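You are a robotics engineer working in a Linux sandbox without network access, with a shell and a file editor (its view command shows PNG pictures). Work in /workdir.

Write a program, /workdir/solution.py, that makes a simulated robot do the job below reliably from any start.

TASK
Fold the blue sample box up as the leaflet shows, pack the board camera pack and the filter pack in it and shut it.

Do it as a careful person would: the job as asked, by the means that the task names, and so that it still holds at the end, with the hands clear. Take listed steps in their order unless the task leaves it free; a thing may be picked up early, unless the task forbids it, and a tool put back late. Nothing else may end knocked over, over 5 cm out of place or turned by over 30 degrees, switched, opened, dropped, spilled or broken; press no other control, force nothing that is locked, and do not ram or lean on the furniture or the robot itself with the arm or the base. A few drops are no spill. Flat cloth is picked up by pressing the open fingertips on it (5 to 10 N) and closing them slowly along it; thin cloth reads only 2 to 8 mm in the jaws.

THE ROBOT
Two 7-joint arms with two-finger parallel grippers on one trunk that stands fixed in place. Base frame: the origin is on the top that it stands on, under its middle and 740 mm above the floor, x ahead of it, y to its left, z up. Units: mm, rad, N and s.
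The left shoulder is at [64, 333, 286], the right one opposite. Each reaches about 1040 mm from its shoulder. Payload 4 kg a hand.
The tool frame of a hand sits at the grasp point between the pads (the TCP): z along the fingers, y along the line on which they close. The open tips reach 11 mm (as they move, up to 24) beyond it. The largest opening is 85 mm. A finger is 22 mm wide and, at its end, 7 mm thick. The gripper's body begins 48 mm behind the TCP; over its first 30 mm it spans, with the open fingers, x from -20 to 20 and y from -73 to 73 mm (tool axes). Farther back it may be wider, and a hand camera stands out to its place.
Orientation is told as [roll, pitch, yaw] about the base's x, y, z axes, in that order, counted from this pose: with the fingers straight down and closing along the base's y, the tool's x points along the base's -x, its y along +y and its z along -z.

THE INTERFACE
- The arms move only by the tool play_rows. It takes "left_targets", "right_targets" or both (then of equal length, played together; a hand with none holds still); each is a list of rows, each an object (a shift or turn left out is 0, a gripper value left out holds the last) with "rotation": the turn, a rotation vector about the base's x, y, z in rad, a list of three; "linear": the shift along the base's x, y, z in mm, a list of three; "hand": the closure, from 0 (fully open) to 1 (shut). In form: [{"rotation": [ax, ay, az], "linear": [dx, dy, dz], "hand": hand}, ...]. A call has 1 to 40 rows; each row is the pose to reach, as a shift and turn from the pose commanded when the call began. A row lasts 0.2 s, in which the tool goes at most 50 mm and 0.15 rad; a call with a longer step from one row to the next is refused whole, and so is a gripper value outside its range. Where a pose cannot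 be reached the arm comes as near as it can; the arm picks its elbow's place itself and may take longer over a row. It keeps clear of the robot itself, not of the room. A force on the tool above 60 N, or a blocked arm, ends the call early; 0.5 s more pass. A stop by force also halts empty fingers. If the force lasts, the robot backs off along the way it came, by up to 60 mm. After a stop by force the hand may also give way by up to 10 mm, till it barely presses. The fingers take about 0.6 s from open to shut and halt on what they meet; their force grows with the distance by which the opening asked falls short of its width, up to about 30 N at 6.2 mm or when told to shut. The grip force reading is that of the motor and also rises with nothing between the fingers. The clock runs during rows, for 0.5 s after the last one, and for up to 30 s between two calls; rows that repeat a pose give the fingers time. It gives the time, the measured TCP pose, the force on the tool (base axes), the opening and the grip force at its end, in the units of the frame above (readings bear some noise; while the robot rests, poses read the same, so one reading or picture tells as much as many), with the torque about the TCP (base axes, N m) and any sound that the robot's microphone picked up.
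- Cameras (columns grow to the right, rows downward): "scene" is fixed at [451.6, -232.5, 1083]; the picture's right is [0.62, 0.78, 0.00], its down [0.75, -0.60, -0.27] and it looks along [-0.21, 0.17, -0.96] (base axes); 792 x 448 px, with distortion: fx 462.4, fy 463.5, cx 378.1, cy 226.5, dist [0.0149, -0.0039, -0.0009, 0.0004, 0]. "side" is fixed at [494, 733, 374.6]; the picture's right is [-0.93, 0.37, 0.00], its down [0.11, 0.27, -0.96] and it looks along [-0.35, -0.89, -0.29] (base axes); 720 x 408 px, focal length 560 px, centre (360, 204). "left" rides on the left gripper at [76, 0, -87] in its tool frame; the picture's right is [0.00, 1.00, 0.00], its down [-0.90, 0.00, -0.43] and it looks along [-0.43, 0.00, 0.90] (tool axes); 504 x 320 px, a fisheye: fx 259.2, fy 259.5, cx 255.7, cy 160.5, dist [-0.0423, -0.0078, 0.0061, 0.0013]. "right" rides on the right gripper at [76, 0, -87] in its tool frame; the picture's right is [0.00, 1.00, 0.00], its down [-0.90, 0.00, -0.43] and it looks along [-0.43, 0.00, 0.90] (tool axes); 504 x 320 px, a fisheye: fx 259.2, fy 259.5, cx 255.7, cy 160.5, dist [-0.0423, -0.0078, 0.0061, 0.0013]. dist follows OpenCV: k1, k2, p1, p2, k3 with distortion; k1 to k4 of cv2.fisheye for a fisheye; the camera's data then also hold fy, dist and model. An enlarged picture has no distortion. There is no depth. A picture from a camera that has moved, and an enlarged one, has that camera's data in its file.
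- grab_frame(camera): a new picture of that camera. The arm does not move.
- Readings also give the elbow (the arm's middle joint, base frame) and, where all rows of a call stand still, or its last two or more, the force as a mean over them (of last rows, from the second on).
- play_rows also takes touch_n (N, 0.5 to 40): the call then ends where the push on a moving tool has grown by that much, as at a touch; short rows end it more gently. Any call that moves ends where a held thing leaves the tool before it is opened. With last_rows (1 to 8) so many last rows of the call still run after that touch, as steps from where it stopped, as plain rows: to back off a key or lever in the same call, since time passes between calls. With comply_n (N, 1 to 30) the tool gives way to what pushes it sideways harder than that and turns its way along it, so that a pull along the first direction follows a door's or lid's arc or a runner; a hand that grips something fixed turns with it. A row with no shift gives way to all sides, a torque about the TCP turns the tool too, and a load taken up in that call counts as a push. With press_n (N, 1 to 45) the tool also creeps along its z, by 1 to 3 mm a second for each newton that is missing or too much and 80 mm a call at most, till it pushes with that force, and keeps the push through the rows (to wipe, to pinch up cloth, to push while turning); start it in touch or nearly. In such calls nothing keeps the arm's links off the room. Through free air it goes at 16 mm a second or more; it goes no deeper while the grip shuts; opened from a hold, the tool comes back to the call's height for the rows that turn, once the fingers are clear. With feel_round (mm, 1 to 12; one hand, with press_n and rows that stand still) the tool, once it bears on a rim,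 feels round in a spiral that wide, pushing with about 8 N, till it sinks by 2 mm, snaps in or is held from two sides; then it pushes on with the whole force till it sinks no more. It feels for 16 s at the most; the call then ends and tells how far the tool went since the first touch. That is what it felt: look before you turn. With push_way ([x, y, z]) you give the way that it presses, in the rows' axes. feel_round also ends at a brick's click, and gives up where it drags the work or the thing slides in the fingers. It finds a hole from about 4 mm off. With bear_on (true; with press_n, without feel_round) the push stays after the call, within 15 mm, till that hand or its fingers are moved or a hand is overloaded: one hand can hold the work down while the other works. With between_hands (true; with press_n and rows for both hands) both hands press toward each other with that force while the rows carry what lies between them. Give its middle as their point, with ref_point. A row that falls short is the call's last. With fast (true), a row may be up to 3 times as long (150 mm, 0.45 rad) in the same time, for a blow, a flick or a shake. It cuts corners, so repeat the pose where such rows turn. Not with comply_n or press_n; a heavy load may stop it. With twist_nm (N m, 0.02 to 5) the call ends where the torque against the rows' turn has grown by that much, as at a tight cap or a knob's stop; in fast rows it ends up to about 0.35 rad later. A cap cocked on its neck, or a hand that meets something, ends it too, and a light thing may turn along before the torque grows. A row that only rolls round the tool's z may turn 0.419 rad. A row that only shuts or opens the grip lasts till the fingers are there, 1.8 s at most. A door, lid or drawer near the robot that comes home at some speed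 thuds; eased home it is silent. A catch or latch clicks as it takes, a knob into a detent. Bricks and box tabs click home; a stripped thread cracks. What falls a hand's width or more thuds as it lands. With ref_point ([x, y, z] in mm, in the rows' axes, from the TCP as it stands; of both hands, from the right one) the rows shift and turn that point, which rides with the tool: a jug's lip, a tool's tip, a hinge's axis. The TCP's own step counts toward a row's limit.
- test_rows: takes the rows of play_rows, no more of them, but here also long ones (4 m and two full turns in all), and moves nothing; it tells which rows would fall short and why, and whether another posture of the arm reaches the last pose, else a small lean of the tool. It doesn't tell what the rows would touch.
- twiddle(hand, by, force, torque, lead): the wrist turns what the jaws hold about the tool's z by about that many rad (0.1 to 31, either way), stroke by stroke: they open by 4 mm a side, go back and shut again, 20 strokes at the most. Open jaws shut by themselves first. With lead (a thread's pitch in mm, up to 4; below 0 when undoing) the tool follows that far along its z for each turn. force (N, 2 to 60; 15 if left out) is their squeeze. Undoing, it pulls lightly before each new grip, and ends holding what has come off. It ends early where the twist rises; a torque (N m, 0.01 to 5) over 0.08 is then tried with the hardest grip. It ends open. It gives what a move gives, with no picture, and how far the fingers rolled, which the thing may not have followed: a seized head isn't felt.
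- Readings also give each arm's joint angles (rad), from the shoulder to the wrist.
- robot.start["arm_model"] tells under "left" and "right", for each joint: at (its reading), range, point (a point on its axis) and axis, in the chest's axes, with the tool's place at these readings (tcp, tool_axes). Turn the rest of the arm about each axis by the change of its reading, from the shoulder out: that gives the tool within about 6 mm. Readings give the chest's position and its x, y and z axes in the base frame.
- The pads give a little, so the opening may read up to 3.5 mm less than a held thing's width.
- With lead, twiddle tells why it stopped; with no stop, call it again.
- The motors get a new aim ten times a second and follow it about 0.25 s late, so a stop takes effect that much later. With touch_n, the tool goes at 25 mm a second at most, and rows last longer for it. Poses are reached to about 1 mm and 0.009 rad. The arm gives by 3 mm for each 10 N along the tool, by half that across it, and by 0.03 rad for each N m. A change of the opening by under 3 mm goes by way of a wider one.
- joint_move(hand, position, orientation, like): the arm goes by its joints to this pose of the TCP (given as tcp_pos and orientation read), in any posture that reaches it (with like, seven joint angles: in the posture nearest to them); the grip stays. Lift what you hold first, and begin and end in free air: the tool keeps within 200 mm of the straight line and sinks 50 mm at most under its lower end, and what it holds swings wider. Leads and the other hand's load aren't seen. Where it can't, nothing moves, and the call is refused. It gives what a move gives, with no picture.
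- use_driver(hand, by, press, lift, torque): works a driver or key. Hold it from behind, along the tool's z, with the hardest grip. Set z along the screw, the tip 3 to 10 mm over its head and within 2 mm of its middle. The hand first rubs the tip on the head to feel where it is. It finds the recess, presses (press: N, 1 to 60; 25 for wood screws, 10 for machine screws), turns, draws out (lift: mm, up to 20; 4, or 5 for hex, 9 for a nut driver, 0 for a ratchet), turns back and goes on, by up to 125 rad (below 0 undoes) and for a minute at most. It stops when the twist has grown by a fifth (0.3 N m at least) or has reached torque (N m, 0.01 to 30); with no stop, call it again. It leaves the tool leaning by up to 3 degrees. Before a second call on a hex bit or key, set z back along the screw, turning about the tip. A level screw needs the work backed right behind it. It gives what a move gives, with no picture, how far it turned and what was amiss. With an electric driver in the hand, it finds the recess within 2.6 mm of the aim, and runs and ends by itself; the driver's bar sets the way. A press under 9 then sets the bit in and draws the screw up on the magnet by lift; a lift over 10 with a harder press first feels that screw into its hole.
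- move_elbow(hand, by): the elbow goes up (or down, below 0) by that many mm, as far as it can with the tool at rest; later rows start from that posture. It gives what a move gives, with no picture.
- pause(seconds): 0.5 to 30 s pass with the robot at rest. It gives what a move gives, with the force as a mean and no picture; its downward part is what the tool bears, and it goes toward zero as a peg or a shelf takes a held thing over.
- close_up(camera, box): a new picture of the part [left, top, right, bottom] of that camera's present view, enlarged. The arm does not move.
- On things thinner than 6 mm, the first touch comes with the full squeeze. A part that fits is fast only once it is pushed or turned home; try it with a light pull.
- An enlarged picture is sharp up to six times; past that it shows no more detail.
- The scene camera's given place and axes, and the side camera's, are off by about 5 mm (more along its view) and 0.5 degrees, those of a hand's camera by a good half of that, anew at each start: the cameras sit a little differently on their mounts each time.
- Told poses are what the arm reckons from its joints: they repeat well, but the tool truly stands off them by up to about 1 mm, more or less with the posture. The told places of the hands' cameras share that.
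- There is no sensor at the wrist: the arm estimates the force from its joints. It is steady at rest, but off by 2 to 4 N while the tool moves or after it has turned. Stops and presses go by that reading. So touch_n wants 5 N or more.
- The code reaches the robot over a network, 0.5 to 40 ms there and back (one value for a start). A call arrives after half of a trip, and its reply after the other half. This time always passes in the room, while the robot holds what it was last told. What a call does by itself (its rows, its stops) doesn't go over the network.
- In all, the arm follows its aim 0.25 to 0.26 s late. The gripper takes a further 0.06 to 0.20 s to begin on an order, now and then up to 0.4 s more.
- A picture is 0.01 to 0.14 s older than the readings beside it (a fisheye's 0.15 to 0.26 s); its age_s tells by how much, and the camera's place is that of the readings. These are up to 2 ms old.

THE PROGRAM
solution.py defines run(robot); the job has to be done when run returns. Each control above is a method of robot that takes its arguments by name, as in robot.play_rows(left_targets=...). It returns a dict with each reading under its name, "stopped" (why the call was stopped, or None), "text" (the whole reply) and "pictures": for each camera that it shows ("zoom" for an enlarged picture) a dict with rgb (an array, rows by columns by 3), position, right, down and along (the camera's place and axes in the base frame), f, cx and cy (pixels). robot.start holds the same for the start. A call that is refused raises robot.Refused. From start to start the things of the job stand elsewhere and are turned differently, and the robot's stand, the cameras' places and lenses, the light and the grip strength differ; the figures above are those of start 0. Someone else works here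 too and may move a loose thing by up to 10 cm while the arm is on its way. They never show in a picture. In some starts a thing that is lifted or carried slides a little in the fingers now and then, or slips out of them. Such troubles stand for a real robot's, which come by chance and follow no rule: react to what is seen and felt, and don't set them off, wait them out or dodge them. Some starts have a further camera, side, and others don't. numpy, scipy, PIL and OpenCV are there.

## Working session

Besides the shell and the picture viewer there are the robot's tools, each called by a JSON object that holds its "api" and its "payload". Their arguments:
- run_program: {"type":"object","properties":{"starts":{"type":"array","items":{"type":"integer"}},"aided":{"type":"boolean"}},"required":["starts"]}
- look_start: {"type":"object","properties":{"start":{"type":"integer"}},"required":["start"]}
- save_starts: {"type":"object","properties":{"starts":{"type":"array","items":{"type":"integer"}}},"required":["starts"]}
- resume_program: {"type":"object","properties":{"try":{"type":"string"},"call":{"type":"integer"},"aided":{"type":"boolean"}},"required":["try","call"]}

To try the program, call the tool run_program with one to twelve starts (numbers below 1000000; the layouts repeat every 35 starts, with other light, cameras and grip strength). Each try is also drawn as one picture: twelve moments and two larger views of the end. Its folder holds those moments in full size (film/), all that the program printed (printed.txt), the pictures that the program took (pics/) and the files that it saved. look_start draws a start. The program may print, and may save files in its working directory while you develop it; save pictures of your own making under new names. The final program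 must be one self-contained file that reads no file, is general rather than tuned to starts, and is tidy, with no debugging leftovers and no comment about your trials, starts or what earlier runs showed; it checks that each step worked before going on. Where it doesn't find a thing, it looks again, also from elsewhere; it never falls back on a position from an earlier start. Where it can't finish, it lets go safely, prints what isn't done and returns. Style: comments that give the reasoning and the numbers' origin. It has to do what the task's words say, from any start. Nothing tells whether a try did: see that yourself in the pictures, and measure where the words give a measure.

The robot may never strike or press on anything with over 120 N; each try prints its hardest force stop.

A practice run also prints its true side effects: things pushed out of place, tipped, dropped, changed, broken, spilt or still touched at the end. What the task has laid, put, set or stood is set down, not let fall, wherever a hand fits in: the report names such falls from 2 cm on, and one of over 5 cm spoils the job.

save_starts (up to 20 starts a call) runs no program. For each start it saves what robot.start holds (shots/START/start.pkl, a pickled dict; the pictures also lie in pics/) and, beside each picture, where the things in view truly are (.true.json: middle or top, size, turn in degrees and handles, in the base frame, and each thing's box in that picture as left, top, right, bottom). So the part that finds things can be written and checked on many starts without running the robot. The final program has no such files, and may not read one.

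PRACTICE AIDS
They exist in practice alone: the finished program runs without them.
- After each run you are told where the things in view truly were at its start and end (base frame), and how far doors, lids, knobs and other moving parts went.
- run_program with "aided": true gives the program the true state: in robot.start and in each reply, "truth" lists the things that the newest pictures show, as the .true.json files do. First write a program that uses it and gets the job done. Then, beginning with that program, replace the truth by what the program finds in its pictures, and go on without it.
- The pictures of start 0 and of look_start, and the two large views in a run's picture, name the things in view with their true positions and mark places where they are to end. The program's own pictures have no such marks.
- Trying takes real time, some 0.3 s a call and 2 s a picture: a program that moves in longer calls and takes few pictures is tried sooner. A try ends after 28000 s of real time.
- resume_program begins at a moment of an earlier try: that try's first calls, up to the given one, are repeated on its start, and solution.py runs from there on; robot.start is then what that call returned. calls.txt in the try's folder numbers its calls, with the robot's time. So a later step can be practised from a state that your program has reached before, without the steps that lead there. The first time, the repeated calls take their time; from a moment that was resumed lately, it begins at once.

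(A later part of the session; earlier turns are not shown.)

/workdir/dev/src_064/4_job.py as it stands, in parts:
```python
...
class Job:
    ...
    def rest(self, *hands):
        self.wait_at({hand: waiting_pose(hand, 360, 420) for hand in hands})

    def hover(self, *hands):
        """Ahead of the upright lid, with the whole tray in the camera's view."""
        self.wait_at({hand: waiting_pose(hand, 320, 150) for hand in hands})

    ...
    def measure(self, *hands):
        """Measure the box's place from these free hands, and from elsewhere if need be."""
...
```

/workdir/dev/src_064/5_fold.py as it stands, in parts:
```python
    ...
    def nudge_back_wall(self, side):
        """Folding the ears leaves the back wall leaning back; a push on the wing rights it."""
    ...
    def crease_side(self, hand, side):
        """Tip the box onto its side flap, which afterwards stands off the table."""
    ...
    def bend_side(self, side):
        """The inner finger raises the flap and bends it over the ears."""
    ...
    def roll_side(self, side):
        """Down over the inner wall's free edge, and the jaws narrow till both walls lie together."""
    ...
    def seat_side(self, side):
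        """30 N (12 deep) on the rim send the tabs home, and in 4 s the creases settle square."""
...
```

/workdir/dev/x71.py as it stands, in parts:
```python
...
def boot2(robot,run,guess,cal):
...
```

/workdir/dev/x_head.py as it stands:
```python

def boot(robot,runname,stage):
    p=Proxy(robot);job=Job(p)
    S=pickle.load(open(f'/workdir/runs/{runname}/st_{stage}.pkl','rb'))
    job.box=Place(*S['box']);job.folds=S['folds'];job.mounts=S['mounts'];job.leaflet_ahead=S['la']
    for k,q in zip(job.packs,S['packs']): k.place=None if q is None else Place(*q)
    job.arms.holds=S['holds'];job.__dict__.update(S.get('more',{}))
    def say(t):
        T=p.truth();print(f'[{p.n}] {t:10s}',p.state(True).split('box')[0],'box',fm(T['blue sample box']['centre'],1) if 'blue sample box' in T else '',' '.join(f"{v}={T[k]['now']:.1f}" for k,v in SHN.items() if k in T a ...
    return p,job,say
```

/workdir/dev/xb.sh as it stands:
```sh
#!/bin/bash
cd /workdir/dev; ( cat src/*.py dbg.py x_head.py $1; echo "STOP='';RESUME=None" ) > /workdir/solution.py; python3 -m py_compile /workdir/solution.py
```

```bash
cd /workdir/dev; sed -n '/def bend_side/,/def seek/p' src/5_fold.py; cat src/4_job.py | sed -n '1,200p'
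```

```text
    def bend_side(self, side):
        """The inner finger raises the flap and bends it over the ears."""
        arms, hand, finger = self.arms, HAND[side], partial(self.inner_finger, side)
        arms.move(hand, finger(235, 130), finger(235, 10))
        # The flap is 131 long; the finger meets its end 15 above its tip.
        arms.move(hand, *[finger(89.5 + 131 * cos(angle), max(8, 131 * sin(angle) - 15))
                          for angle in range(10, 91, 10)], speed=120)
        # The rim is too narrow to be bent by itself, so it has to turn square while the inner
        # wall's crease is still whole: a push close to the two creases favours the outer one.
        radii = (52, 52, 50, 44, 36, 30, 28, 28, 28)
        arms.move(hand, *[finger(88 - radius * sin(angle) + HALF_CARD * cos(angle),
                                 63 + radius * cos(angle) + HALF_CARD * sin(angle))
                          for angle, radius in zip(range(10, 91, 10), radii)], speed=60)
        arms.move(hand, finger(60, 56.5), speed=15)
        arms.wait(2)

    def catch_side(self, side):
        """A flap that has sprung back stands half open: the outer finger raises it."""
        def outer_finger(x, z, lean, opening=OPEN):
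            tips = vec(side * x, -4, z) + rot(Y, side * lean) @ (-side * opening / 2 * X)
            return self.on_box(tips, side_tool(side, -90, lean, -14), opening)

        arms, hand = self.arms, HAND[side]
        arms.move(hand, *[outer_finger(144, z, 15) for z in (150, 110, 28)])
        arms.move(hand, *[outer_finger(91 + 60 * cos(angle), 52 * sin(angle), 5 + angle / 4.5)
                          for angle in (45, 60, 75, 90)],
                  *[outer_finger(90, 52, 25, opening) for opening in (75, 65, 55)], speed=80)

    def roll_side(self, side):
        """Down over the inner wall's free edge, and the jaws narrow till both walls lie together."""
        arms, hand, finger = self.arms, HAND[side], partial(self.inner_finger, side)

        def pinch(z):
            """The two walls and the ear between them are 9.5 thick; asking for 7 gives about 8 N."""
            return *finger(72.5, z, 11)[:2], 7

        arms.move(hand, finger(34, 54), finger(34, 33), speed=60)
        # The tabs scrape over the floor on their last way, so the pads rise again as they shut.
        arms.move(hand, *[finger(84 - opening, z, opening) for opening, z in (
            (43, 27), (36, 20), (29, 13), (22, 14), (16, 15.5))], speed=30)
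        for z in (17, 19, 21, 23):
            arms.move(hand, *[pinch(z)] * 4)
            if arms.opening(hand) < 11.5:
                break
        # Only now do the tabs stand over their slots, and the pads can draw them down.
        arms.move(hand, pinch(z - 8), speed=15)
        arms.set_jaws(hand, 24)

    def seat_side(self, side):
        """30 N (12 deep) on the rim send the tabs home, and in 4 s the creases settle square."""
        arms, hand, axes = self.arms, HAND[side], side_tool(side, -90, 0, -14)

        def over_rim(height, opening=0):
            """The leaning fingertips' lower corner is 11 from their middle."""
            return *self.on_box(vec(side * 84.5, 0, RIM + height + 11 * sin(14)), axes)[:2], opening

        arms.move(hand, over_rim(14, None), over_rim(14, None))
        arms.move(hand, over_rim(8))
        arms.move(hand, over_rim(-12), speed=15)
        arms.wait(4)
        arms.move(hand, over_rim(25))

    def grasp_side(self, side, y=-8, lean=14):
        hand = HAND[side]
        grip = (*self.on_box(vec(side * 84.75, y, 33), side_tool(side, -90, 0, -lean))[:2], 30)
        self.arms.move(hand, backed(grip, 60), backed(grip, 42))
        self.arms.reach_in(hand, grip, "a side wall")
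        self.grasp_wall(hand, X)

    def fold_side(self, side):
        """The other hand holds the front wall or, once that is made, its own side wall."""
        hand, clicks = HAND[side], self.clicks_before.setdefault(side, self.arms.clicks)
        self.hold(-side, WORK_PLACE, lambda: self.grasp_front(-1) if side > 0 else self.grasp_side(1))
        self.rest(hand)
        if ("inner", side) in self.folds:
            self.catch_side(side)
        else:
            self.crease_side(HAND[-side], side)
            self.bend_side(side)
        self.folds.update({("outer", side): 45, ("rim", side): 40, ("inner", side): 57})
        self.roll_side(side)
        self.seat_side(side)
        # Two clicks at once may sound as one, so after a second go one will do.
        if self.arms.clicks < clicks + (1 if self.retries else 2):
            raise Trouble("the tabs of a side wall did not click home")
        self.folds.update({(name, side): 90 for name in ("outer", "rim", "inner")}, front=90)

    # ---- packing
    # The jaws close along the box, and their links, 61 to either side, must stay inside its
    # rims at 80.  So the first pack is laid in at 12 and pushed on to 42, where the lid's wing
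    # still passes it.  A tilt of 12 takes the second out to 32, a finger's room from the first.

    def is_packed(self, pack, views):
        """Close to the front wall, a pack shows only from straight above."""
        x, y = self.box.middle[:2]
        floor = 2 * HALF_CARD, (x - 70, x + 70), (y - 90, y + 90)
        seen = self.spot(pack, views, *floor)
        if not seen:
            self.rest("right")
            self.arms.move("left", (vec(x + 15, y, 260), tool(0), OPEN))
            seen = self.spot(pack, self.look("left", "scene"), *floor)
            self.hover("left")
        return seen and all(abs(self.box.local(pack.place.middle)[:2]) < (62, 32))

    def beside_box(self, pack):
        return self.box.world(vec(np.sign(self.box.local(pack.place.middle)[0]) * 190, 5, 0))[:2]

    def make_room(self, pack):
        """A pack that has slipped may lie close to a wall: slide the box away from it.

        The open hand spans 73 and the wall stands at 89, so 180 leaves about 20 between them.
        """
        x = self.box.local(pack.place.middle)[0]
        if abs(x) < 180:
            side = -1 if x > 0 else 1
            place = Place(WORK_PLACE.middle[0], pack.place.middle[1] + side * 200, 90)
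            self.hold(side, place, lambda: self.grasp_side(side, -25, 18))
            self.let_go(HAND[side])
            self.measure(*SHOULDER)

    def fetch(self, pack):
        """Take the pack by its long sides.  Returns the hand and which way round it has it."""
        for _ in range(3):
            plan = self.plan_pick(pack, [self.beside_box(pack)], [(0, 20), (2, 20)])
            if plan:
                hand, quarter = plan[:2]
                self.pick(hand, pack, quarter, 20)
                return hand, quarter
            self.put_aside(pack)
        raise Trouble(f"no hand can bring the {pack.name} to the box")

    def lay_in(self, pack, x, tilt):
        """Carry the pack low to the box, over its side wall and down onto its floor."""
        arms, (hand, quarter) = self.arms, self.fetch(pack)

        def holding(middle, z):
            place = Place(*middle[:2], self.box.yaw - 90 - 90 * quarter)
            return *self.pack_grip(pack, place, quarter, 20, z)[:2], None

        beside = Place(*self.beside_box(pack), self.box.yaw - 90 - 90 * quarter)
        arms.move(hand, *self.carrying_way(hand, pack, beside, quarter, 20), speed=150)
        if arms.is_swung_round(hand):
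            raise Trouble(f"the {hand} arm would meet a joint's stop over the box")
        lifted = holding(beside.middle, RIM + 12)
        lower_edge = self.box.world(vec(x + np.sign(tilt) * pack.WIDTH / 2, 0, HALF_CARD))
        down = turned(holding(self.box.world(vec(x, 5, 0)), HALF_CARD), lower_edge,
                      rot(self.box.axes @ Y, tilt))
        try:
            arms.move(hand, lifted, shifted(down, (RIM + 10) * Z), speed=150)
            # A pack that has slid in the fingers stands sooner; higher up it has met a wall.
            if arms.move(hand, down, touch_n=10) and arms.here(hand)[0][2] - down[0][2] > 22:
                raise Trouble(f"the {pack.name} met the box")
        except Trouble:
            if hand in arms.holds:      # back over the wall, to where it can be set down
                arms.shift(hand, (lifted[0][2] - arms.here(hand)[0][2]) * Z)
                arms.move(hand, lifted, holding(beside.middle, LOW))
            raise
        arms.set_jaws(hand, arms.opening(hand) + 6)
        arms.move(hand, backed(arms.here(hand), 110))

    def finger_in_box(self, pack, side, x, z):
        """Beyond 32 from the middle the links would meet a rim, so there the hand leans inward."""
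        lean = np.clip(np.degrees(np.arctan2(x - 32, RIM - z)), 0, 18)
        y = np.clip(self.box.local(pack.place.middle)[1], -10, 10)
        return self.on_box(vec(side * max(x, -32), y, z), side_tool(side, -90, -lean, -20))

    def push_out(self, pack, side, inner, outer):
        """Shut fingers, 12 thick at the height of the pack's top, push its outer edge to 66."""
        arms, hand = self.arms, HAND[side]
        start, end, clear = (self.finger_in_box(pack, side, x, 11)
                             for x in np.minimum(inner + vec(-17, 54 - outer, 49 - outer), 32))
        self.rest(HAND[-side])
        arms.move(hand, backed(start, 110), backed(start, 25))
        arms.reach_in(hand, start, "the " + pack.name)
        arms.move(hand, end, end, clear, speed=40)
        arms.move(hand, backed(clear, 110))

    def draw_in(self, pack, side, inner, outer):
        """A pack by the wall would stop the wing.  Shut fingers press on its top and draw it in."""
        arms, hand = self.arms, HAND[side]
        start = self.finger_in_box(pack, side, inner + 15, pack.height + 15)
        self.press_rim(-side)           # or the box would come along
        arms.move(hand, shifted(start, 90 * Z), start)
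        arms.touch(hand, -18 * Z, "the " + pack.name)
        arms.wipe(hand, self.box.axes @ (side * (64 - outer) * X), 6, 20)
        arms.shift(hand, 90 * Z)
        self.let_go(HAND[-side])

    def settle(self, pack, least):
        """See that the pack's outer edge lies between least and 71.  Returns its side of the box."""
        for _ in range(3):
            if not self.is_packed(pack, self.measure(*SHOULDER)):
                raise Trouble(f"the {pack.name} is not in the box")
            x, turn = self.box.local(pack.place.middle)[0], pack.place.yaw - self.box.yaw
            half = (pack.length * abs(cos(turn)) + pack.WIDTH * abs(sin(turn))) / 2
            side = 1 if x > 0 else -1
            if least <= abs(x) + half <= 71:
                return side
            slide = self.push_out if abs(x) + half < least else self.draw_in
            slide(pack, side, abs(x) - half, abs(x) + half)
        raise Trouble(f"the {pack.name} did not slide into its place")

    def pack_in(self, pack):
        for hand in list(self.arms.holds):
            self.let_go(hand)
        views, taken = self.measure(*SHOULDER), self.side_taken
        if not (self.retries and self.is_packed(pack, views)):
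            self.seek(pack, views)
            self.make_room(pack)
            self.lay_in(pack, -32 * taken if taken else 12, 12 * taken)
        self.side_taken = self.settle(pack, 0 if taken else 60)

    # ---- step 6: wings and tuck

    def fold_wing(self, side):
        """A whole crease is stiffer than the lid's hold, so the jaws break it; a push does the rest."""
        arms, hand = self.arms, HAND[side]

        def grip(angle, up=0, opening=None):
            turn = rot(Z, -side * angle)
            tips = vec(side * WING_CREASE, 56, 118 + up) + turn @ (side * 38 * X)
            return *self.on_box(tips, turn @ side_tool(side, 0))[:2], opening

        def push(angle, shift=(0, 0, 0)):
            radius, z, *leaning = interpolate(WING_PUSH, angle)
            axes = side_tool(side, *leaning)
            # The back wall has 4 degrees of play either way, and the push takes it up.
            lid = rot(X, np.interp(angle, (70, 110), (1, -7)))
            along = lid @ vec(side * cos(angle), -sin(angle), 0)
            normal = lid @ vec(side * sin(angle), cos(angle), 0)
            tips = BACK_CREASE + side * WING_CREASE * X + lid @ ((WALL + z) * Z) + radius * along
            return self.on_box(tips + finger_offset(normal, axes) * normal + shift, axes)

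        view = self.hold(-side, Place(265, -side * 40, 90), lambda: self.grasp_side(-side, -25, 18))
        if not self.retries or self.fold_seen(view, ("wing", side)) < 20:
            arms.move(hand, grip(0, 120, 45), grip(0))
            arms.grasp(hand, 1.5, 6, "a wing")
            arms.move(hand, *[grip(angle) for angle in (*range(10, 101, 10), 100, 100, 100, 100)])
            arms.move(hand, *[grip(angle) for angle in range(90, 49, -10)])
            self.let_go(hand, distance=60)
        arms.move(hand, push(20, (side * 15, 0, 60)), push(20))
        arms.move(hand, *[push(angle) for angle in np.linspace(30, 158, 14)], speed=70)
        arms.wait(6)
        way = [push(angle) for angle in np.linspace(143, 70, 6)]
        arms.move(hand, *way, backed(way[-1], 60), speed=120)
        self.folds["wing", side] = 92
        self.check_folds(hand, 78, "a wing", ("wing", side))

    def crease_tuck(self):
        """The jaws break the tuck's crease; tilting farther would take the wrist too far out."""
        arms = self.arms

        def grip(angle, reach=24, opening=None):
            turn = rot(X, angle - 4)
            tips = tuck_crease(94, 86) - 50 * X + turn @ (reach * Z)
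            return *self.on_box(tips, turn @ tool(180))[:2], opening

        self.hold(1, Place(250, 40, 90), lambda: self.grasp_side(1, -25, 18))
        arms.move("right", self.on_box(vec(-170, 0, 260), tool(180), 60), grip(0, 85), grip(0))
        arms.grasp("right", 1.5, 6, "the tuck")
        arms.move("right", *[grip(angle) for angle in range(8, 65, 8)])
        arms.wait(4)
        arms.move("right", *[grip(angle) for angle in (56, 48, 40)])
        self.let_go("right", distance=65)
        self.folds["tuck"] = 36
        self.carry("left", Place(265, 40, 90))

    # ---- step 7: shutting the lid

    def press_rim(self, side):
        """Two fingertips on the rim's outer half hold the box and leave the wing room to enter."""
        hand, axes = HAND[side], side_tool(side, 0, 21)
        seat = self.on_box(vec(side * 93, -18, RIM + 8), axes, 44)
        self.arms.move(hand, self.on_box(vec(side * 135, -60, 130), side_tool(side, -45, 10, -10), 44),
                       shifted(seat, self.box.axes @ vec(side * 30, 0, 50)), seat)
        self.arms.touch(hand, -18 * Z, "the rim")
        self.arms.press(hand, 17, self.box.axes @ vec(-side * .19, 0, -1))

    def steer_tuck(self):
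        """The open jaws sit astride the corner of lid and tuck and steer the tuck in."""
        arms, x, upright, jaws = self.arms, -35 * X, tool(180), 39

        def on_tuck(tuck):
            """Short of square it is the outer edge of the finger's end, 7 thick, that bears."""
            edge = 7 * (tuck < 90)
            pad = tuck_crease(89) + rot(X, tuck) @ vec(0, HALF_CARD, 41 + edge) + edge * Y
            return self.on_box(pad + x + jaws / 2 * Y, upright, jaws)

        def on_corner(rise, tuck, lean, opening=jaws, depth=None):
            tips, axes = astride(rise, tuck, lean, opening, depth)
            return self.on_box(tips + x, axes, opening)

        if "lid" not in self.folds:
            # The front finger folds the tuck down while the lid is still upright and stiff.  It
            # must not slide toward the tuck's end, or its friction would pull the lid along.
            start = shifted(on_tuck(35), self.box.axes @ (42 * Y))
            arms.move("right", shifted(on_tuck(35), 55 * Z), shifted(start, 40 * Z), start)
            arms.move("right", *[on_tuck(tuck) for tuck in np.linspace(35, 118, 10)], speed=50)
            arms.wait(3)
            self.folds.update(lid=45, tuck=60)
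            states = np.linspace((86, 118, 0), (42, 118, 16), 10)
        else:
            # The lid has sprung half open again: the back finger takes it, then the jaws narrow.
            way = [on_corner(rise, 55, lean, OPEN, depth)
                   for rise, lean, depth in np.linspace((80, 0, 20), (44, -10, 9), 5)]
            arms.move("right", shifted(way[0], 75 * Z), way[0])
            arms.move("right", *way[1:], *[on_corner(44, 55, -10, opening, 9)
                                           for opening in np.linspace(80, jaws, 9)], speed=50)
            states = np.linspace((44, 62, -9), (42, 118, 16), 8)
        # Folded by 118, the tuck's end passes inside the front wall.
        states = np.vstack([states, np.linspace((38, 118, 20), (23, 112, 30), 4)])
        arms.move("right", *[on_corner(*state) for state in states], speed=40)

    def press_lid(self):
        """The back finger takes the lid home.  Returns the height at which it came to rest."""
        arms = self.arms

        def on_lid(rise, lean=0):
            tips = tuck_crease(rise, 90) + rot(X, -rise) @ vec(-35, 28, HALF_CARD)
            return self.on_box(tips + rot(X, lean) @ (-22 * Y), rot(X, lean) @ tool(180), 44)

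        arms.move("right", on_lid(22, 15), on_lid(20), speed=40)
        arms.move("right", *[on_lid(rise) for rise in (14, 8, 3, -3)], touch_n=14)
        arms.wait(5)
        height = arms.pose("right")[0][2] - tip_length(44)
        arms.shift("right", 60 * Z)
        return height

    def shut_lid(self):
        if "left" in self.arms.holds:
            self.let_go("left", distance=60)
        else:
            self.measure(*SHOULDER)
        self.press_rim(1)
        self.measure("right")
        self.steer_tuck()
        if self.press_lid() > RIM + 1:
            raise Trouble("the lid met something on its way down")
        self.let_go("left")
        self.folds.update(lid=89, tuck=89)
        views = self.measure(*SHOULDER)
        self.folds["lid"] = min(lid_angle(views, self.box), 89)
        if self.folds["lid"] < 85:
            raise Trouble("the lid did not stay shut")
        self.rest(*SHOULDER)

    # ---- the whole job

    def raise_flat_front(self):
        self.square_up()
        self.raise_front()

    def steps(self):
        """What is to be done, in the leaflet's order: (words, method, arguments)."""
        camera_pack, filter_pack = self.packs
        return [("finding the blank and the packs", self.survey, ()),
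                ("making room for the folding", self.clear_table, ()),
                ("raising the front wall", self.raise_flat_front, ()),
                ("creasing the back wall", self.crease_back, ()),
                ("standing both walls up", self.stand_walls, ()),
                ("folding in the first two ears", self.fold_ears, (-1,)),
                ("folding in the other two ears", self.fold_ears, (1,)),
                ("rolling in the first side wall", self.fold_side, (1,)),
                ("rolling in the other side wall", self.fold_side, (-1,)),
                ("packing the board camera pack", self.pack_in, (camera_pack,)),
                ("packing the filter pack", self.pack_in, (filter_pack,)),
                ("folding the lid's first wing", self.fold_wing, (1,)),
                ("folding its other wing", self.fold_wing, (-1,)),
                ("creasing its tuck", self.crease_tuck, ()),
                ("shutting the lid", self.shut_lid, ())]

    def see_through(self, method, arguments):
        """Every step can begin anew from free hands and a fresh look.  Returns whether it worked.

        A ValueError comes from a fit on pictures that show too little.
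        """
        for self.retries in range(6):
            try:
                method(*arguments)
                return True
            except (Trouble, self.robot.Refused, ValueError) as trouble:
                print("Setback:", trouble)
                self.back_off()
        return False


def run(robot):
    job = Job(robot)
    steps = job.steps()
    for number, (_, method, arguments) in enumerate(steps):
        if not job.see_through(method, arguments):
            print("Not done:", "; ".join(words for words, _, _ in steps[number:]))
            return
    print("The box is folded, packed and shut.")

# ------------------------------------------------------------------- the job

def behind(crease, flat, angle, length, overlap, axes):
    """Shut fingertips that hold a flap at this angle from behind.

    flat is the way from the crease in which the flap lay.  The finger meets the
    flap's edge overlap above its tip or, past upright, its face that far from the edge.
    """
    along = flat * cos(angle) + Z * sin(angle)
    outward = flat * sin(angle) - Z * cos(angle)
    corner = axes[:, :2] @ (np.sign(np.round(flat @ axes[:, :2], 3)) * (11, 7))
    half = flat * (corner @ flat) + Z * corner[2]
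    up = -axes[:, 2]
    contact = length * along - overlap * up if up @ outward < 0 else (length - overlap) * along
    return crease + HALF_CARD * outward + half + contact


def finger_offset(normal, axes):
    """From a flap's middle plane to the middle of the shut fingertips that lean on it."""
    return HALF_CARD + 11 * abs(normal @ axes[:, 0]) + 7 * abs(normal @ axes[:, 1])


def interpolate(table, key):
    return [np.interp(key, table[:, 0], column) for column in table.T[1:]]


# How a shut hand pushes ears and wings round their upright creases while its links and
# camera keep clear of the walls and the lid.  Columns: flap's angle, distance from
# the crease, height of the tips, camera toward, lean outward, lean toward the lid.
EAR_PUSH = {1: np.array([(-16, 48, 30, 0, 30, -35), (20, 46, 28, 0, 28, -33),
                         (60, 40, 20, -30, 20, -27), (100, 36, 15, -60, 12, -22),
                         (160, 36, 15, -90, 8, -22)], float),
            -1: np.array([(-16, 38, 28, 0, 0, -8), (40, 38, 28, -30, 0, -6),
                          (100, 36, 28, -70, 3, -5), (160, 36, 28, -90, 5, -5)], float)}
WING_PUSH = np.array([(20, 44, 54, 0, 14, -3), (50, 42, 50, 0, 24, -12), (90, 38, 40, 0, 28, -22),
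                      (120, 34, 34, -20, 20, -28), (170, 34, 34, -30, 12, -28)], float)

EARS = {1: "back ear", -1: "front ear"}
BACK_CREASE = vec(0, HALF_DEPTH, HALF_CARD)
FRONT_CREASE = vec(0, -HALF_DEPTH, HALF_CARD)


def tuck_crease(rise, back=91):
    """The tuck's crease when the lid rises from the back wall at this angle (0 is shut)."""
    return BACK_CREASE + rot(X, back - 90) @ vec(0, 0, WALL) + LID * vec(0, -cos(rise), sin(rise))


def astride(rise, tuck, lean, opening, depth=None):
    """Fingertips with the back one on the lid and the front one on the tuck, and their axes."""
    to_lid = 90 - rise - lean
    to_tuck = 180 - tuck - to_lid
    leaning = rot(X, lean)
    corner = tuck_crease(rise) + rot(X, (to_lid - to_tuck) / 2) @ leaning @ Z * (
        HALF_CARD / sin((to_lid + to_tuck) / 2))
    depth = depth or opening / (tan(to_lid) + tan(to_tuck))
    return corner + leaning @ vec(0, depth * tan(to_lid) - opening / 2, -depth), leaning @ tool(180)


# The flat blank rubs on the table evenly: its centre of friction and radius of gyration.
FRICTION_CENTRE, GYRATION = vec(0, 55, 0), 135
FLAT_PLACE = Place(210, 0, 90)          # where both hands reach the front wall
WALL_PLACE = Place(230, 0, 90)          # a finger fits between the front wall and a leaflet ahead
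WORK_PLACE = Place(250, 0, 90)          # the upright lid clears the mast, the floor the table's edge
LOW = 14                                # packs are carried this high, so that a slip does no harm
# Corners of two blocks round the open box: the tray, and the upright lid with its wings.
# The fingers' links stand out of the hand's balls, so the tray's block has 8 to spare.
OPEN_BOX = [(vec(-97, -62, 0), vec(97, 62, 72)), (vec(-130, 50, 64), vec(130, 75, 225))]


def waiting_pose(hand, x, y):
    """Leaning out keeps the upper arm off the vertical, where the shoulder would swing round."""
    return vec(x, SIDE[hand] * y, 245), tool(0, 10), OPEN


class Job:
    def __init__(self, robot):
        self.robot, self.arms = robot, Arms(robot)
        self.mounts = {camera: np.zeros(6) for camera in ("scene", "left", "right")}
        self.packs = the_packs()
        self.box = None
        self.folds = {}                 # the panels' expected angles; only 0 and 90 are certain
        self.clicks_before = {}         # side: the clicks heard before that wall was begun
        self.walls_held = {}            # hand: the normal of the wall that it took last
        self.side_taken = 0             # the side of the box in which a pack lies
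        self.leaflet_ahead = False
        self.table = None               # the stretch of x that is sure to be table
        self.failed_seats = []          # (hand, position) where a hand could not touch down
        self.retries = 0                # of the step in hand

    # ---- small moves

    def on_box(self, tips, axes, opening=0):
        """A waypoint from fingertips and axes in the box frame."""
        return at_tips(self.box.world(tips), self.box.axes @ axes, opening)

    def rest(self, *hands):
        self.wait_at({hand: waiting_pose(hand, 360, 420) for hand in hands})

    def hover(self, *hands):
        """Ahead of the upright lid, with the whole tray in the camera's view."""
        self.wait_at({hand: waiting_pose(hand, 320, 150) for hand in hands})

    def wait_at(self, poses):
        """Go to these poses, and take the chance to bring the elbows back up.

        An elbow drifts from move to move till a joint meets its stop.  When it is up,
        the third joint reads zero.
        """
        arms = self.arms
        ways = {hand: [pose] for hand, pose in poses.items()
                if np.linalg.norm(arms.here(hand)[0] - pose[0]) > 3}
        if ways:
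            arms.move_both(ways, speed=240)
        for hand, pose in poses.items():
            if arms.is_swung_round(hand):
                arms.move(hand, waiting_pose(hand, 400, 420), speed=240)
                arms.reset_posture(hand, waiting_pose(hand, 400, 420))
                arms.move(hand, pose, speed=240)
            elif abs(arms.joints(hand)[2]) > 30:
                arms.raise_elbow(hand)

    def let_go(self, hand, opening=None, distance=90):
        """Open and draw back along the fingers, if the hand is down at the work."""
        arms = self.arms
        if arms.here(hand)[0][2] > 230:
            return
        if hand not in arms.pressing:
            arms.set_jaws(hand, opening or min(OPEN, arms.opening(hand) + 25))
        else:
            arms.ease(hand)
        arms.move(hand, backed(arms.here(hand), distance))

    def withdraw(self, hand):
        """Set down or let go of whatever the hand has, and go up and away."""
        arms = self.arms
        if arms.holds.pop(hand, 0) > 40:                # a pack
            arms.shift(hand, (25 - arms.here(hand)[0][2]) * Z, touch_n=10)
        self.let_go(hand)
        position, axes, _ = arms.here(hand)
        if position[2] < 230:           # the upright lid ends 221 over the table
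            arms.move(hand, (vec(*position[:2], 250), axes, None))
        self.rest(hand)

    def back_off(self):
        for hand in sorted(SHOULDER, key=lambda hand: hand in self.arms.holds):
            for _ in range(2):
                try:
                    self.withdraw(hand)
                    break
                except (Trouble, self.robot.Refused) as trouble:
                    print("While backing off,", trouble)
                    if self.arms.here(hand)[0][2] > 200:    # in free air the joints find a way
                        self.arms.reset_posture(hand, waiting_pose(hand, 400, 420))

    def grasp_wall(self, hand, normal):
        """Single card reads 3 in the jaws, a rolled side wall 9 to 10."""
        least, most = (7, 13) if normal[0] else (1.5, 6)
        self.arms.grasp(hand, least, most, "a wall of the box")
        self.walls_held[hand] = normal

    def pin(self, hand, tips, axes, force, *before):
        """Hold the card down with shut fingertips."""
        self.arms.move(hand, *before, self.on_box(vec(*tips) + 8 * Z, axes))
        self.arms.touch(hand, -18 * Z, "the card")
        self.arms.press(hand, force)

    def carry(self, hand, goal, speed=100):
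        """Slide the box, which this hand holds by a wall, to another place."""
        start, held = self.box, self.arms.here(hand)
        turn = wrap(goal.yaw - start.yaw)
        way = [shifted(turned(held, start.middle, rot(Z, share * turn)),
                       share * (goal.middle - start.middle))
               for share in np.linspace(0, 1, 2 + int(abs(turn) / 10))[1:]]
        self.arms.move(hand, *way, speed=speed)
        self.box = goal

    def hold(self, side, place, grasp):
        """Have this side's hand hold the box at a place.  Returns the other hand's view of it."""
        arms, hand, other = self.arms, HAND[side], HAND[-side]
        if hand not in arms.holds:
            if not arms.holds and not arms.pressing:
                self.measure(*SHOULDER)
            self.hover(hand)
            grasp()
        self.let_go(other)
        self.carry(hand, place)
        return self.measure(other)[0]

    # ---- looking

    def look(self, *cameras):
        time.sleep(.3)                  # a hand camera's picture is up to 0.26 s old
        return [View(camera, self.arms.take(self.robot.grab_frame(camera=camera))["pictures"][camera],
                     self.mounts[camera]) for camera in cameras]

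    def locate(self, views, calibrate=False):
        """Find the box in these views: close to where it should be and, if it is loose, farther off."""
        walls = [normal for hand, normal in self.walls_held.items() if hand in self.arms.holds]
        known = (self.box, walls[0]) if walls else None
```

```bash
cd /workdir/runs; ls | tail -20; cat 064_start744/printed.txt; ls 064_start744 064_start745; cat 064_start745/printed.txt; sed -n 195,260p 064_start744/calls.txt | cut -c1-160
```

```text
062_start729
062_start730
062_start731
062_start732
062_start733
062_start734
063_start731
064_start731
064_start735
064_start736
064_start737
064_start738
064_start739
064_start740
064_start741
064_start742
064_start743
064_start744
064_start745
065_start744
Setback: the left hand did not get hold of the filter pack
Setback: the tabs of a side wall did not click home
Setback: the tabs of a side wall did not click home
Setback: the tabs of a side wall did not click home
Setback: the tabs of a side wall did not click home
Setback: the tabs of a side wall did not click home
Setback: the tabs of a side wall did not click home
Not done: rolling in the first side wall; rolling in the other side wall; packing the board camera pack; packing the filter pack; folding the lid's first wing; folding its other wing; creasing its tuck; shutting the lid
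064_start744:
calls.txt
film
film.png
pics
printed.txt
solution.py

064_start745:
calls.txt
film
film.png
pics
printed.txt
solution.py
Setback: the left hand lost its hold
Setback: the right hand lost its hold
Setback: the tabs of a side wall did not click home
Setback: the tabs of a side wall did not click home
Setback: the tabs of a side wall did not click home
Setback: the tabs of a side wall did not click home
Setback: the tabs of a side wall did not click home
Not done: rolling in the first side wall; rolling in the other side wall; packing the board camera pack; packing the filter pack; folding the lid's first wing; folding its other wing; creasing its tuck; shutting the lid
195 427.7 s play_rows
196 430.6 s play_rows
197 432.3 s move_elbow
198 432.6 s grab_frame
199 433.4 s play_rows
200 433.8 s grab_frame
201 436.3 s play_rows
202 437.2 s move_elbow
203 439.9 s play_rows
204 444.4 s pause
205 447.2 s play_rows
206 450.3 s play_rows
207 452.6 s play_rows
208 454.9 s play_rows
209 456.1 s play_rows
210 458.6 s pause
211 460.1 s play_rows
212 462.2 s play_rows
213 463.5 s play_rows
214 464.7 s play_rows
215 466.0 s play_rows
216 467.1 s play_rows
217 468.4 s play_rows
218 470.3 s play_rows
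219 474.8 s pause
220 475.5 s play_rows
221 476.4 s play_rows
222 477.6 s play_rows
223 478.5 s play_rows
224 480.8 s play_rows
225 481.6 s move_elbow
226 482.7 s play_rows
227 483.9 s play_rows
228 485.0 s play_rows
229 487.9 s play_rows
230 488.8 s move_elbow
231 490.7 s play_rows
232 491.0 s grab_frame
233 491.1 s grab_frame
234 494.8 s play_rows
235 497.0 s play_rows
236 498.1 s play_rows
237 498.9 s play_rows
238 499.2 s grab_frame
239 501.2 s play_rows
240 501.6 s grab_frame
241 501.6 s grab_frame
242 503.6 s play_rows
243 506.3 s play_rows
244 507.1 s move_elbow
245 510.4 s play_rows
246 513.0 s play_rows
247 514.9 s play_rows
248 517.6 s play_rows
249 518.4 s play_rows
250 519.7 s play_rows
251 520.8 s play_rows
252 522.9 s play_rows
253 524.0 s play_rows
254 524.7 s play_rows
255 526.6 s play_rows
256 531.1 s pause
257 531.9 s play_rows
258 532.8 s play_rows
259 533.9 s play_rows
260 534.8 s play_rows
```

```bash
cd /workdir/dev; cat > x72.py <<'E'
E
head -n -6 x71.py > x72.py; tail -3 x72.py; cat >> x72.py <<'E'
def run(robot):
    p,job,say=boot2(robot,'064_start744',(306,-145,93),('098_left','099_right','101_left','102_right'))
    job.measure('left');say('measured')
    job.rest('left');job.crease_side('right',1);say('creased')
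    job.hover('left');job.nudge_back_wall(1);say('nudged')
    job.measure('left');say('measured');print(job.box.middle,job.box.yaw)
    job.rest('left')
    job.bend_side(1);say('bent')
    job.folds.update({("outer", 1): 45, ("rim", 1): 40, ("inner", 1): 57})
    job.roll_side(1);say('rolled');job.seat_side(1);say('seated');print(' '*3000)
E
./xb.sh x72.py; cat ../runs/065_start744/printed.txt | cut -c1-250; sed -n '/def measure/,/^    def survey/p' src/4_job.py | head -80
```

```text
        print(f'[{p.n}] {t:10s}',p.state(True).split('box')[0],'box',(fm(b['centre'],1),round(b['yaw'],1),round(b['tilt'],1)) if b else '',' '.join(f"{v}={T[k]['now']:.1f}" for k,v in SHN.items() if k in T and v in('F','B','ro','rt','ri','rbe','rfe')),'clicks',job.arms.clicks)
    return p,job,say
def run(robot):
  [0] locate True (306.6 -144.8 92.5) err(55.6 -144.8 2.5) f523
  [0] locate True (211.5 -14.3 98.4) err(-39.5 -14.3 8.4) f442
  [1] locate True (250.4 0.1 90.0) err(0.4 0.1 -0.0) f19
[1] measured   t=433 L(320 151 245) F(-1 2 1) o85 R(303 -57 57) F(0 2 1) o3  box ('(250.0 0.0 2.0)', 90.0, 0) F=90.1 B=83.2 rfe=84.8 rbe=84.0 ro=0.1 clicks 0
[6] creased    t=448 L(360 419 245) F(2 -0 1) o85 R(303 -57 57) F(-1 3 2) o3  box ('(250.0 0.0 2.0)', 90.0, 0) F=90.2 B=81.2 rfe=84.4 rbe=83.4 ro=21.1 clicks 0
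[11] bent       t=460 L(259 93 78) F(2 1 6) o50 R(303 -57 57) F(-1 3 2) o3  box ('(250.0 0.0 2.0)', 90.0, 0) F=90.1 B=82.3 rfe=89.8 rbe=89.8 ro=90.3 rt=75.2 ri=47.7 clicks 0
[16] rolled     t=468 L(260 86 38) F(-0 1 -1) o24 R(303 -56 57) F(-0 1 3) o3  box ('(251.0 0.0 2.0)', 90.0, 0) F=90.1 B=83.3 rfe=89.5 rbe=89.5 ro=89.8 rt=70.7 ri=108.2 clicks 0
   [19] >> heard: click, click
[21] seated     t=477 L(257 86 114) F(2 0 -0) o0 R(303 -56 57) F(-2 0 3) o3  box ('(251.0 0.0 2.0)', 90.0, 0) F=90.2 rfe=89.5 rbe=89.4 ro=89.5 rt=88.1 ri=91.2 clicks 2
                                                                                                                                                                                                                                                          
    def measure(self, *hands):
        """Measure the box's place from these free hands, and from elsewhere if need be."""
        expected = self.box
        self.hover(*hands)
        views = self.look(*hands)
        if not self.locate(views):
            hand, side = hands[0], SIDE[hands[0]]
            self.arms.move(hand, (vec(320, side * 230, 260), tool(side * 50, 5, side * 12), OPEN))
            views += self.look(hand, "scene")
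            self.hover(hand)
            # A hand that holds the box hides much of it, but also knows where it has put it.
            if not self.locate(views) and not self.arms.holds:
                raise Trouble("the box is not to be seen")
        if (self.arms.holds or self.arms.pressing) and not self.box.near(expected, 10, 4):
            raise Trouble("the box has shifted under the hand that holds it")
        return views

    def fold_seen(self, view, name):
        return fold_angle(view, self.box, self.folds, name)

    def check_folds(self, hand, least, what, *names):
        """A picture tells a fold to about 8 degrees."""
        view = self.measure(hand)[0]
        if any(self.fold_seen(view, name) < least for name in names):
            raise Trouble(f"{what} sprang back too far")

    def take_posture(self):
        """Up from wherever the hands stand, then to a posture with the elbows up."""
        arms = self.arms
        arms.move_both({hand: [(vec(*arms.here(hand)[0][:2], 370), arms.here(hand)[1], OPEN)]
                        for hand in SHOULDER})
        for hand in sorted(SHOULDER, key=lambda hand: -abs(arms.here(hand)[0][1])):
            arms.reset_posture(hand, shifted(waiting_pose(hand, 400, 420), 100 * Z))
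        self.rest(*SHOULDER)

    def survey(self):Sorry: IndentationError: expected an indented block after function definition on line 2041 (solution.py, line 2042)
```

{"api": "resume_program", "payload": {"try": "064_start744", "call": 199, "aided": true}}

```text
start 744: the program crashed; ended at 433 s after 0 calls; force stops 0; side effects: sample box front is still touched; picture: runs/066_start744/film.png
truly, at the start (base frame, mm): blue sample box middle [306.0, -145.0, 2.0], turned 93.0 degrees; board camera pack middle [205.0, -430.0, 10.0], turned 144.0 degrees; blue sample box inside top [302.0, -146.0, 3.0], turned 93.0 degrees; filter pack middle [268.0, 149.0, 9.0], turned -35.0 degrees; blue sample box right front ear middle [384.0, -33.0, 2.0], turned to -0.0 degrees (shut 90.0, open 0.0); blue sample box right outer wall middle [300.0, -27.0, 2.0], turned to -0.0 degrees (shut 90.0, open 0.0); blue sample box right wall top middle [299.0, 7.0, 2.0], turned to 0.0 degrees (shut 90.0, open 0.0); blue sample box right inner wall middle [297.0, 41.0, 2.0], turned to 0.0 degrees (shut 90.0, open 0.0); blue sample box front wall middle [390.0, -142.0, 2.0], turned to 0.0 degrees (shut 90.0, open 0.0); blue sample box left inner wall middle [314.0, -331.0, 2.0], turned to 0.0 degrees (shut 90.0, open 0.0); blue sample box right back ear middle [218.0, -41.0, 2.0], turned to 0.0 degrees (shut 90.0, open 0.0); blue sample box left wall top middle [313.0, -298.0, 2.0], turned to 0.0 degrees (shut 90.0, open 0.0); blue sample box left front ear middle [394.0, -250.0, 2.0], turned to -0.0 degrees (shut 90.0, open 0.0); blue sample box back wall middle [221.0, -149.0, 2.0], turned to -0.0 degrees (shut 90.0, open 0.0); blue sample box left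 outer wall middle [311.0, -264.0, 2.0], turned to -0.0 degrees (shut 90.0, open 0.0); blue sample box right lid wing middle [134.0, -54.0, 2.0], turned to 0.0 degrees (shut 90.0, open 0.0)
truly, at the end (base frame, mm): blue sample box middle [251.0, 0.0, 2.0], turned 90.0 degrees; board camera pack middle [205.0, -430.0, 10.0], turned 144.0 degrees; blue sample box inside top [247.0, 0.0, 3.0], turned 90.0 degrees; filter pack middle [244.0, 372.0, 9.0], turned 0.0 degrees; blue sample box left front ear middle [280.0, -87.0, 31.0], turned to 86.7 degrees (shut 90.0, open 0.0); blue sample box front wall middle [305.0, -1.0, 32.0], turned to 90.2 degrees (shut 90.0, open 0.0); blue sample box left back ear middle [216.0, -88.0, 33.0], turned to 81.9 degrees (shut 90.0, open 0.0); blue sample box left outer wall middle [250.0, -119.0, 2.0], turned to 0.1 degrees (shut 90.0, open 0.0); blue sample box left wall top middle [250.0, -153.0, 2.0], turned to -0.2 degrees (shut 90.0, open 0.0); blue sample box back wall middle [193.0, 0.0, 32.0], turned to 83.6 degrees (shut 90.0, open 0.0); blue sample box left lid wing middle [185.0, -99.0, 115.0], turned to 1.3 degrees (shut 90.0, open 0.0); blue sample box lid middle [185.0, 0.0, 114.0], turned to 1.1 degrees (shut 90.0, open 0.0); blue sample box right front ear middle [281.0, 87.0, 31.0], turned to 84.8 degrees (shut 90.0, open 0.0); blue sample box left inner wall middle [250.0, -186.0, 2.0], turned to 0.2 degrees (shut 90.0, open 0.0); blue sample box right back ear middle [217.0, 87.0, 33.0], turned to 84.0 degrees (shut 90.0, open 0.0); blue sample box right outer wall middle [251.0, 119.0, 2.0], turned to 0.1 degrees (shut 90.0, open 0.0)
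truly, parts that move: blue sample box right front ear turns from 90 (shut) to 0 (open) degrees: -0 at the start, -0 to 84.8 on the way, 84.8 at the end; blue sample box right outer wall turns from 90 (shut) to 0 (open) degrees: -0 at the start, -0 to 0.1 on the way, 0.1 at the end; blue sample box right wall top turns from 90 (shut) to 0 (open) degrees: 0 at the start, 0 to 0 on the way, 0 at the end; blue sample box right inner wall turns from 90 (shut) to 0 (open) degrees: 0 at the start, 0 to 0 on the way, 0 at the end; blue sample box front wall turns from 90 (shut) to 0 (open) degrees: 0 at the start, 0 to 90.2 on the way, 90.2 at the end; blue sample box left inner wall turns from 90 (shut) to 0 (open) degrees: 0 at the start, 0 to 0.2 on the way, 0.2 at the end; blue sample box right back ear turns from 90 (shut) to 0 (open) degrees: 0 at the start, 0 to 84 on the way, 84 at the end; blue sample box left wall top turns from 90 (shut) to 0 (open) degrees: 0 at the start, -0.2 to 0 on the way, -0.2 at the end
Traceback (most recent call last):
  File "solution.py", line 2042
    def run(robot):
    ^^^
IndentationError: expected an indented block after function definition on line 2041
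```

```bash
cd /workdir/dev; head -n -7 x71.py > xh3.py; tail -2 xh3.py; cp xh3.py x72.py; cat >> x72.py <<'E'
def run(robot):
    p,job,say=boot2(robot,'064_start744',(306,-145,93),('098_left','099_right','101_left','102_right'))
    job.measure('left');say('measured')
    job.rest('left');job.crease_side('right',1);say('creased')
    job.hover('left');job.nudge_back_wall(1);say('nudged')
    job.measure('left');say('measured');print(job.box.middle,job.box.yaw)
    job.rest('left')
    job.bend_side(1);say('bent')
    job.folds.update({("outer", 1): 45, ("rim", 1): 40, ("inner", 1): 57})
    job.roll_side(1);say('rolled');job.seat_side(1);say('seated');print(' '*3000)
E
./xb.sh x72.py && echo ok
```

```text
        print(f'[{p.n}] {t:10s}',p.state(True).split('box')[0],'box',(fm(b['centre'],1),round(b['yaw'],1),round(b['tilt'],1)) if b else '',' '.join(f"{v}={T[k]['now']:.1f}" for k,v in SHN.items() if k in T and v in('F','B','ro','rt','ri','rbe','rfe')),'clicks',job.arms.clicks)
    return p,job,say
ok
```

{"api": "resume_program", "payload": {"try": "064_start744", "call": 199, "aided": true}}

```text
start 744: the program ran to its end; ended at 504 s after 36 calls; force stops 0; side effects: sample box front is still touched; picture: runs/067_start744/film.png
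truly, at the start (base frame, mm): blue sample box middle [306.0, -145.0, 2.0], turned 93.0 degrees; board camera pack middle [205.0, -430.0, 10.0], turned 144.0 degrees; blue sample box inside top [302.0, -146.0, 3.0], turned 93.0 degrees; filter pack middle [268.0, 149.0, 9.0], turned -35.0 degrees; blue sample box right front ear middle [384.0, -33.0, 2.0], turned to -0.0 degrees (shut 90.0, open 0.0); blue sample box right outer wall middle [300.0, -27.0, 2.0], turned to -0.0 degrees (shut 90.0, open 0.0); blue sample box right wall top middle [299.0, 7.0, 2.0], turned to 0.0 degrees (shut 90.0, open 0.0); blue sample box right inner wall middle [297.0, 41.0, 2.0], turned to 0.0 degrees (shut 90.0, open 0.0); blue sample box front wall middle [390.0, -142.0, 2.0], turned to 0.0 degrees (shut 90.0, open 0.0); blue sample box left inner wall middle [314.0, -331.0, 2.0], turned to 0.0 degrees (shut 90.0, open 0.0); blue sample box right back ear middle [218.0, -41.0, 2.0], turned to 0.0 degrees (shut 90.0, open 0.0); blue sample box left wall top middle [313.0, -298.0, 2.0], turned to 0.0 degrees (shut 90.0, open 0.0); blue sample box left front ear middle [394.0, -250.0, 2.0], turned to -0.0 degrees (shut 90.0, open 0.0); blue sample box back wall middle [221.0, -149.0, 2.0], turned to -0.0 degrees (shut 90.0, open 0.0); blue sample box left outer wall middle [311.0, -264.0, 2.0], turned to -0.0 degrees (shut 90.0, open 0.0); blue sample box right lid wing middle [134.0, -54.0, 2.0], turned to 0.0 degrees (shut 90.0, open 0.0)
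truly, at the end (base frame, mm): blue sample box middle [249.0, 1.0, 2.0], turned 90.0 degrees; board camera pack middle [205.0, -430.0, 10.0], turned 144.0 degrees; blue sample box inside top [245.0, 1.0, 3.0], turned 90.0 degrees; filter pack middle [244.0, 372.0, 9.0], turned 0.0 degrees; blue sample box left front ear middle [280.0, -86.0, 31.0], turned to 86.6 degrees (shut 90.0, open 0.0); blue sample box right wall top middle [249.0, 86.0, 63.0], turned to 92.9 degrees (shut 90.0, open 0.0); blue sample box front wall middle [303.0, 1.0, 32.0], turned to 90.3 degrees (shut 90.0, open 0.0); blue sample box right lid wing middle [189.0, 100.0, 115.0], turned to 1.4 degrees (shut 90.0, open 0.0); blue sample box right outer wall middle [249.0, 89.0, 32.0], turned to 89.5 degrees (shut 90.0, open 0.0); blue sample box right inner wall middle [249.0, 82.0, 32.0], turned to 86.4 degrees (shut 90.0, open 0.0); blue sample box right front ear middle [279.0, 86.0, 31.0], turned to 89.5 degrees (shut 90.0, open 0.0); blue sample box right back ear middle [217.0, 86.0, 32.0], turned to 89.4 degrees (shut 90.0, open 0.0); blue sample box left back ear middle [217.0, -88.0, 32.0], turned to 81.9 degrees (shut 90.0, open 0.0); blue sample box left outer wall middle [250.0, -118.0, 2.0], turned to 0.2 degrees (shut 90.0, open 0.0); blue sample box lid middle [189.0, 0.0, 115.0], turned to 1.1 degrees (shut 90.0, open 0.0); blue sample box left wall top middle [250.0, -152.0, 2.0], turned to -0.2 degrees (shut 90.0, open 0.0)
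truly, parts that move: blue sample box right front ear turns from 90 (shut) to 0 (open) degrees: -0 at the start, -0 to 90 on the way, 89.5 at the end; blue sample box right outer wall turns from 90 (shut) to 0 (open) degrees: -0 at the start, -0 to 90.4 on the way, 89.5 at the end; blue sample box right wall top turns from 90 (shut) to 0 (open) degrees: 0 at the start, 0 to 99.1 on the way, 92.9 at the end; blue sample box right inner wall turns from 90 (shut) to 0 (open) degrees: 0 at the start, 0 to 99.2 on the way, 86.4 at the end; blue sample box front wall turns from 90 (shut) to 0 (open) degrees: 0 at the start, 0 to 91.7 on the way, 90.3 at the end; blue sample box left inner wall turns from 90 (shut) to 0 (open) degrees: 0 at the start, 0 to 0.2 on the way, 0.2 at the end; blue sample box right back ear turns from 90 (shut) to 0 (open) degrees: 0 at the start, 0 to 90.1 on the way, 89.4 at the end; blue sample box left wall top turns from 90 (shut) to 0 (open) degrees: 0 at the start, -0.2 to 0 on the way, -0.2 at the end
```

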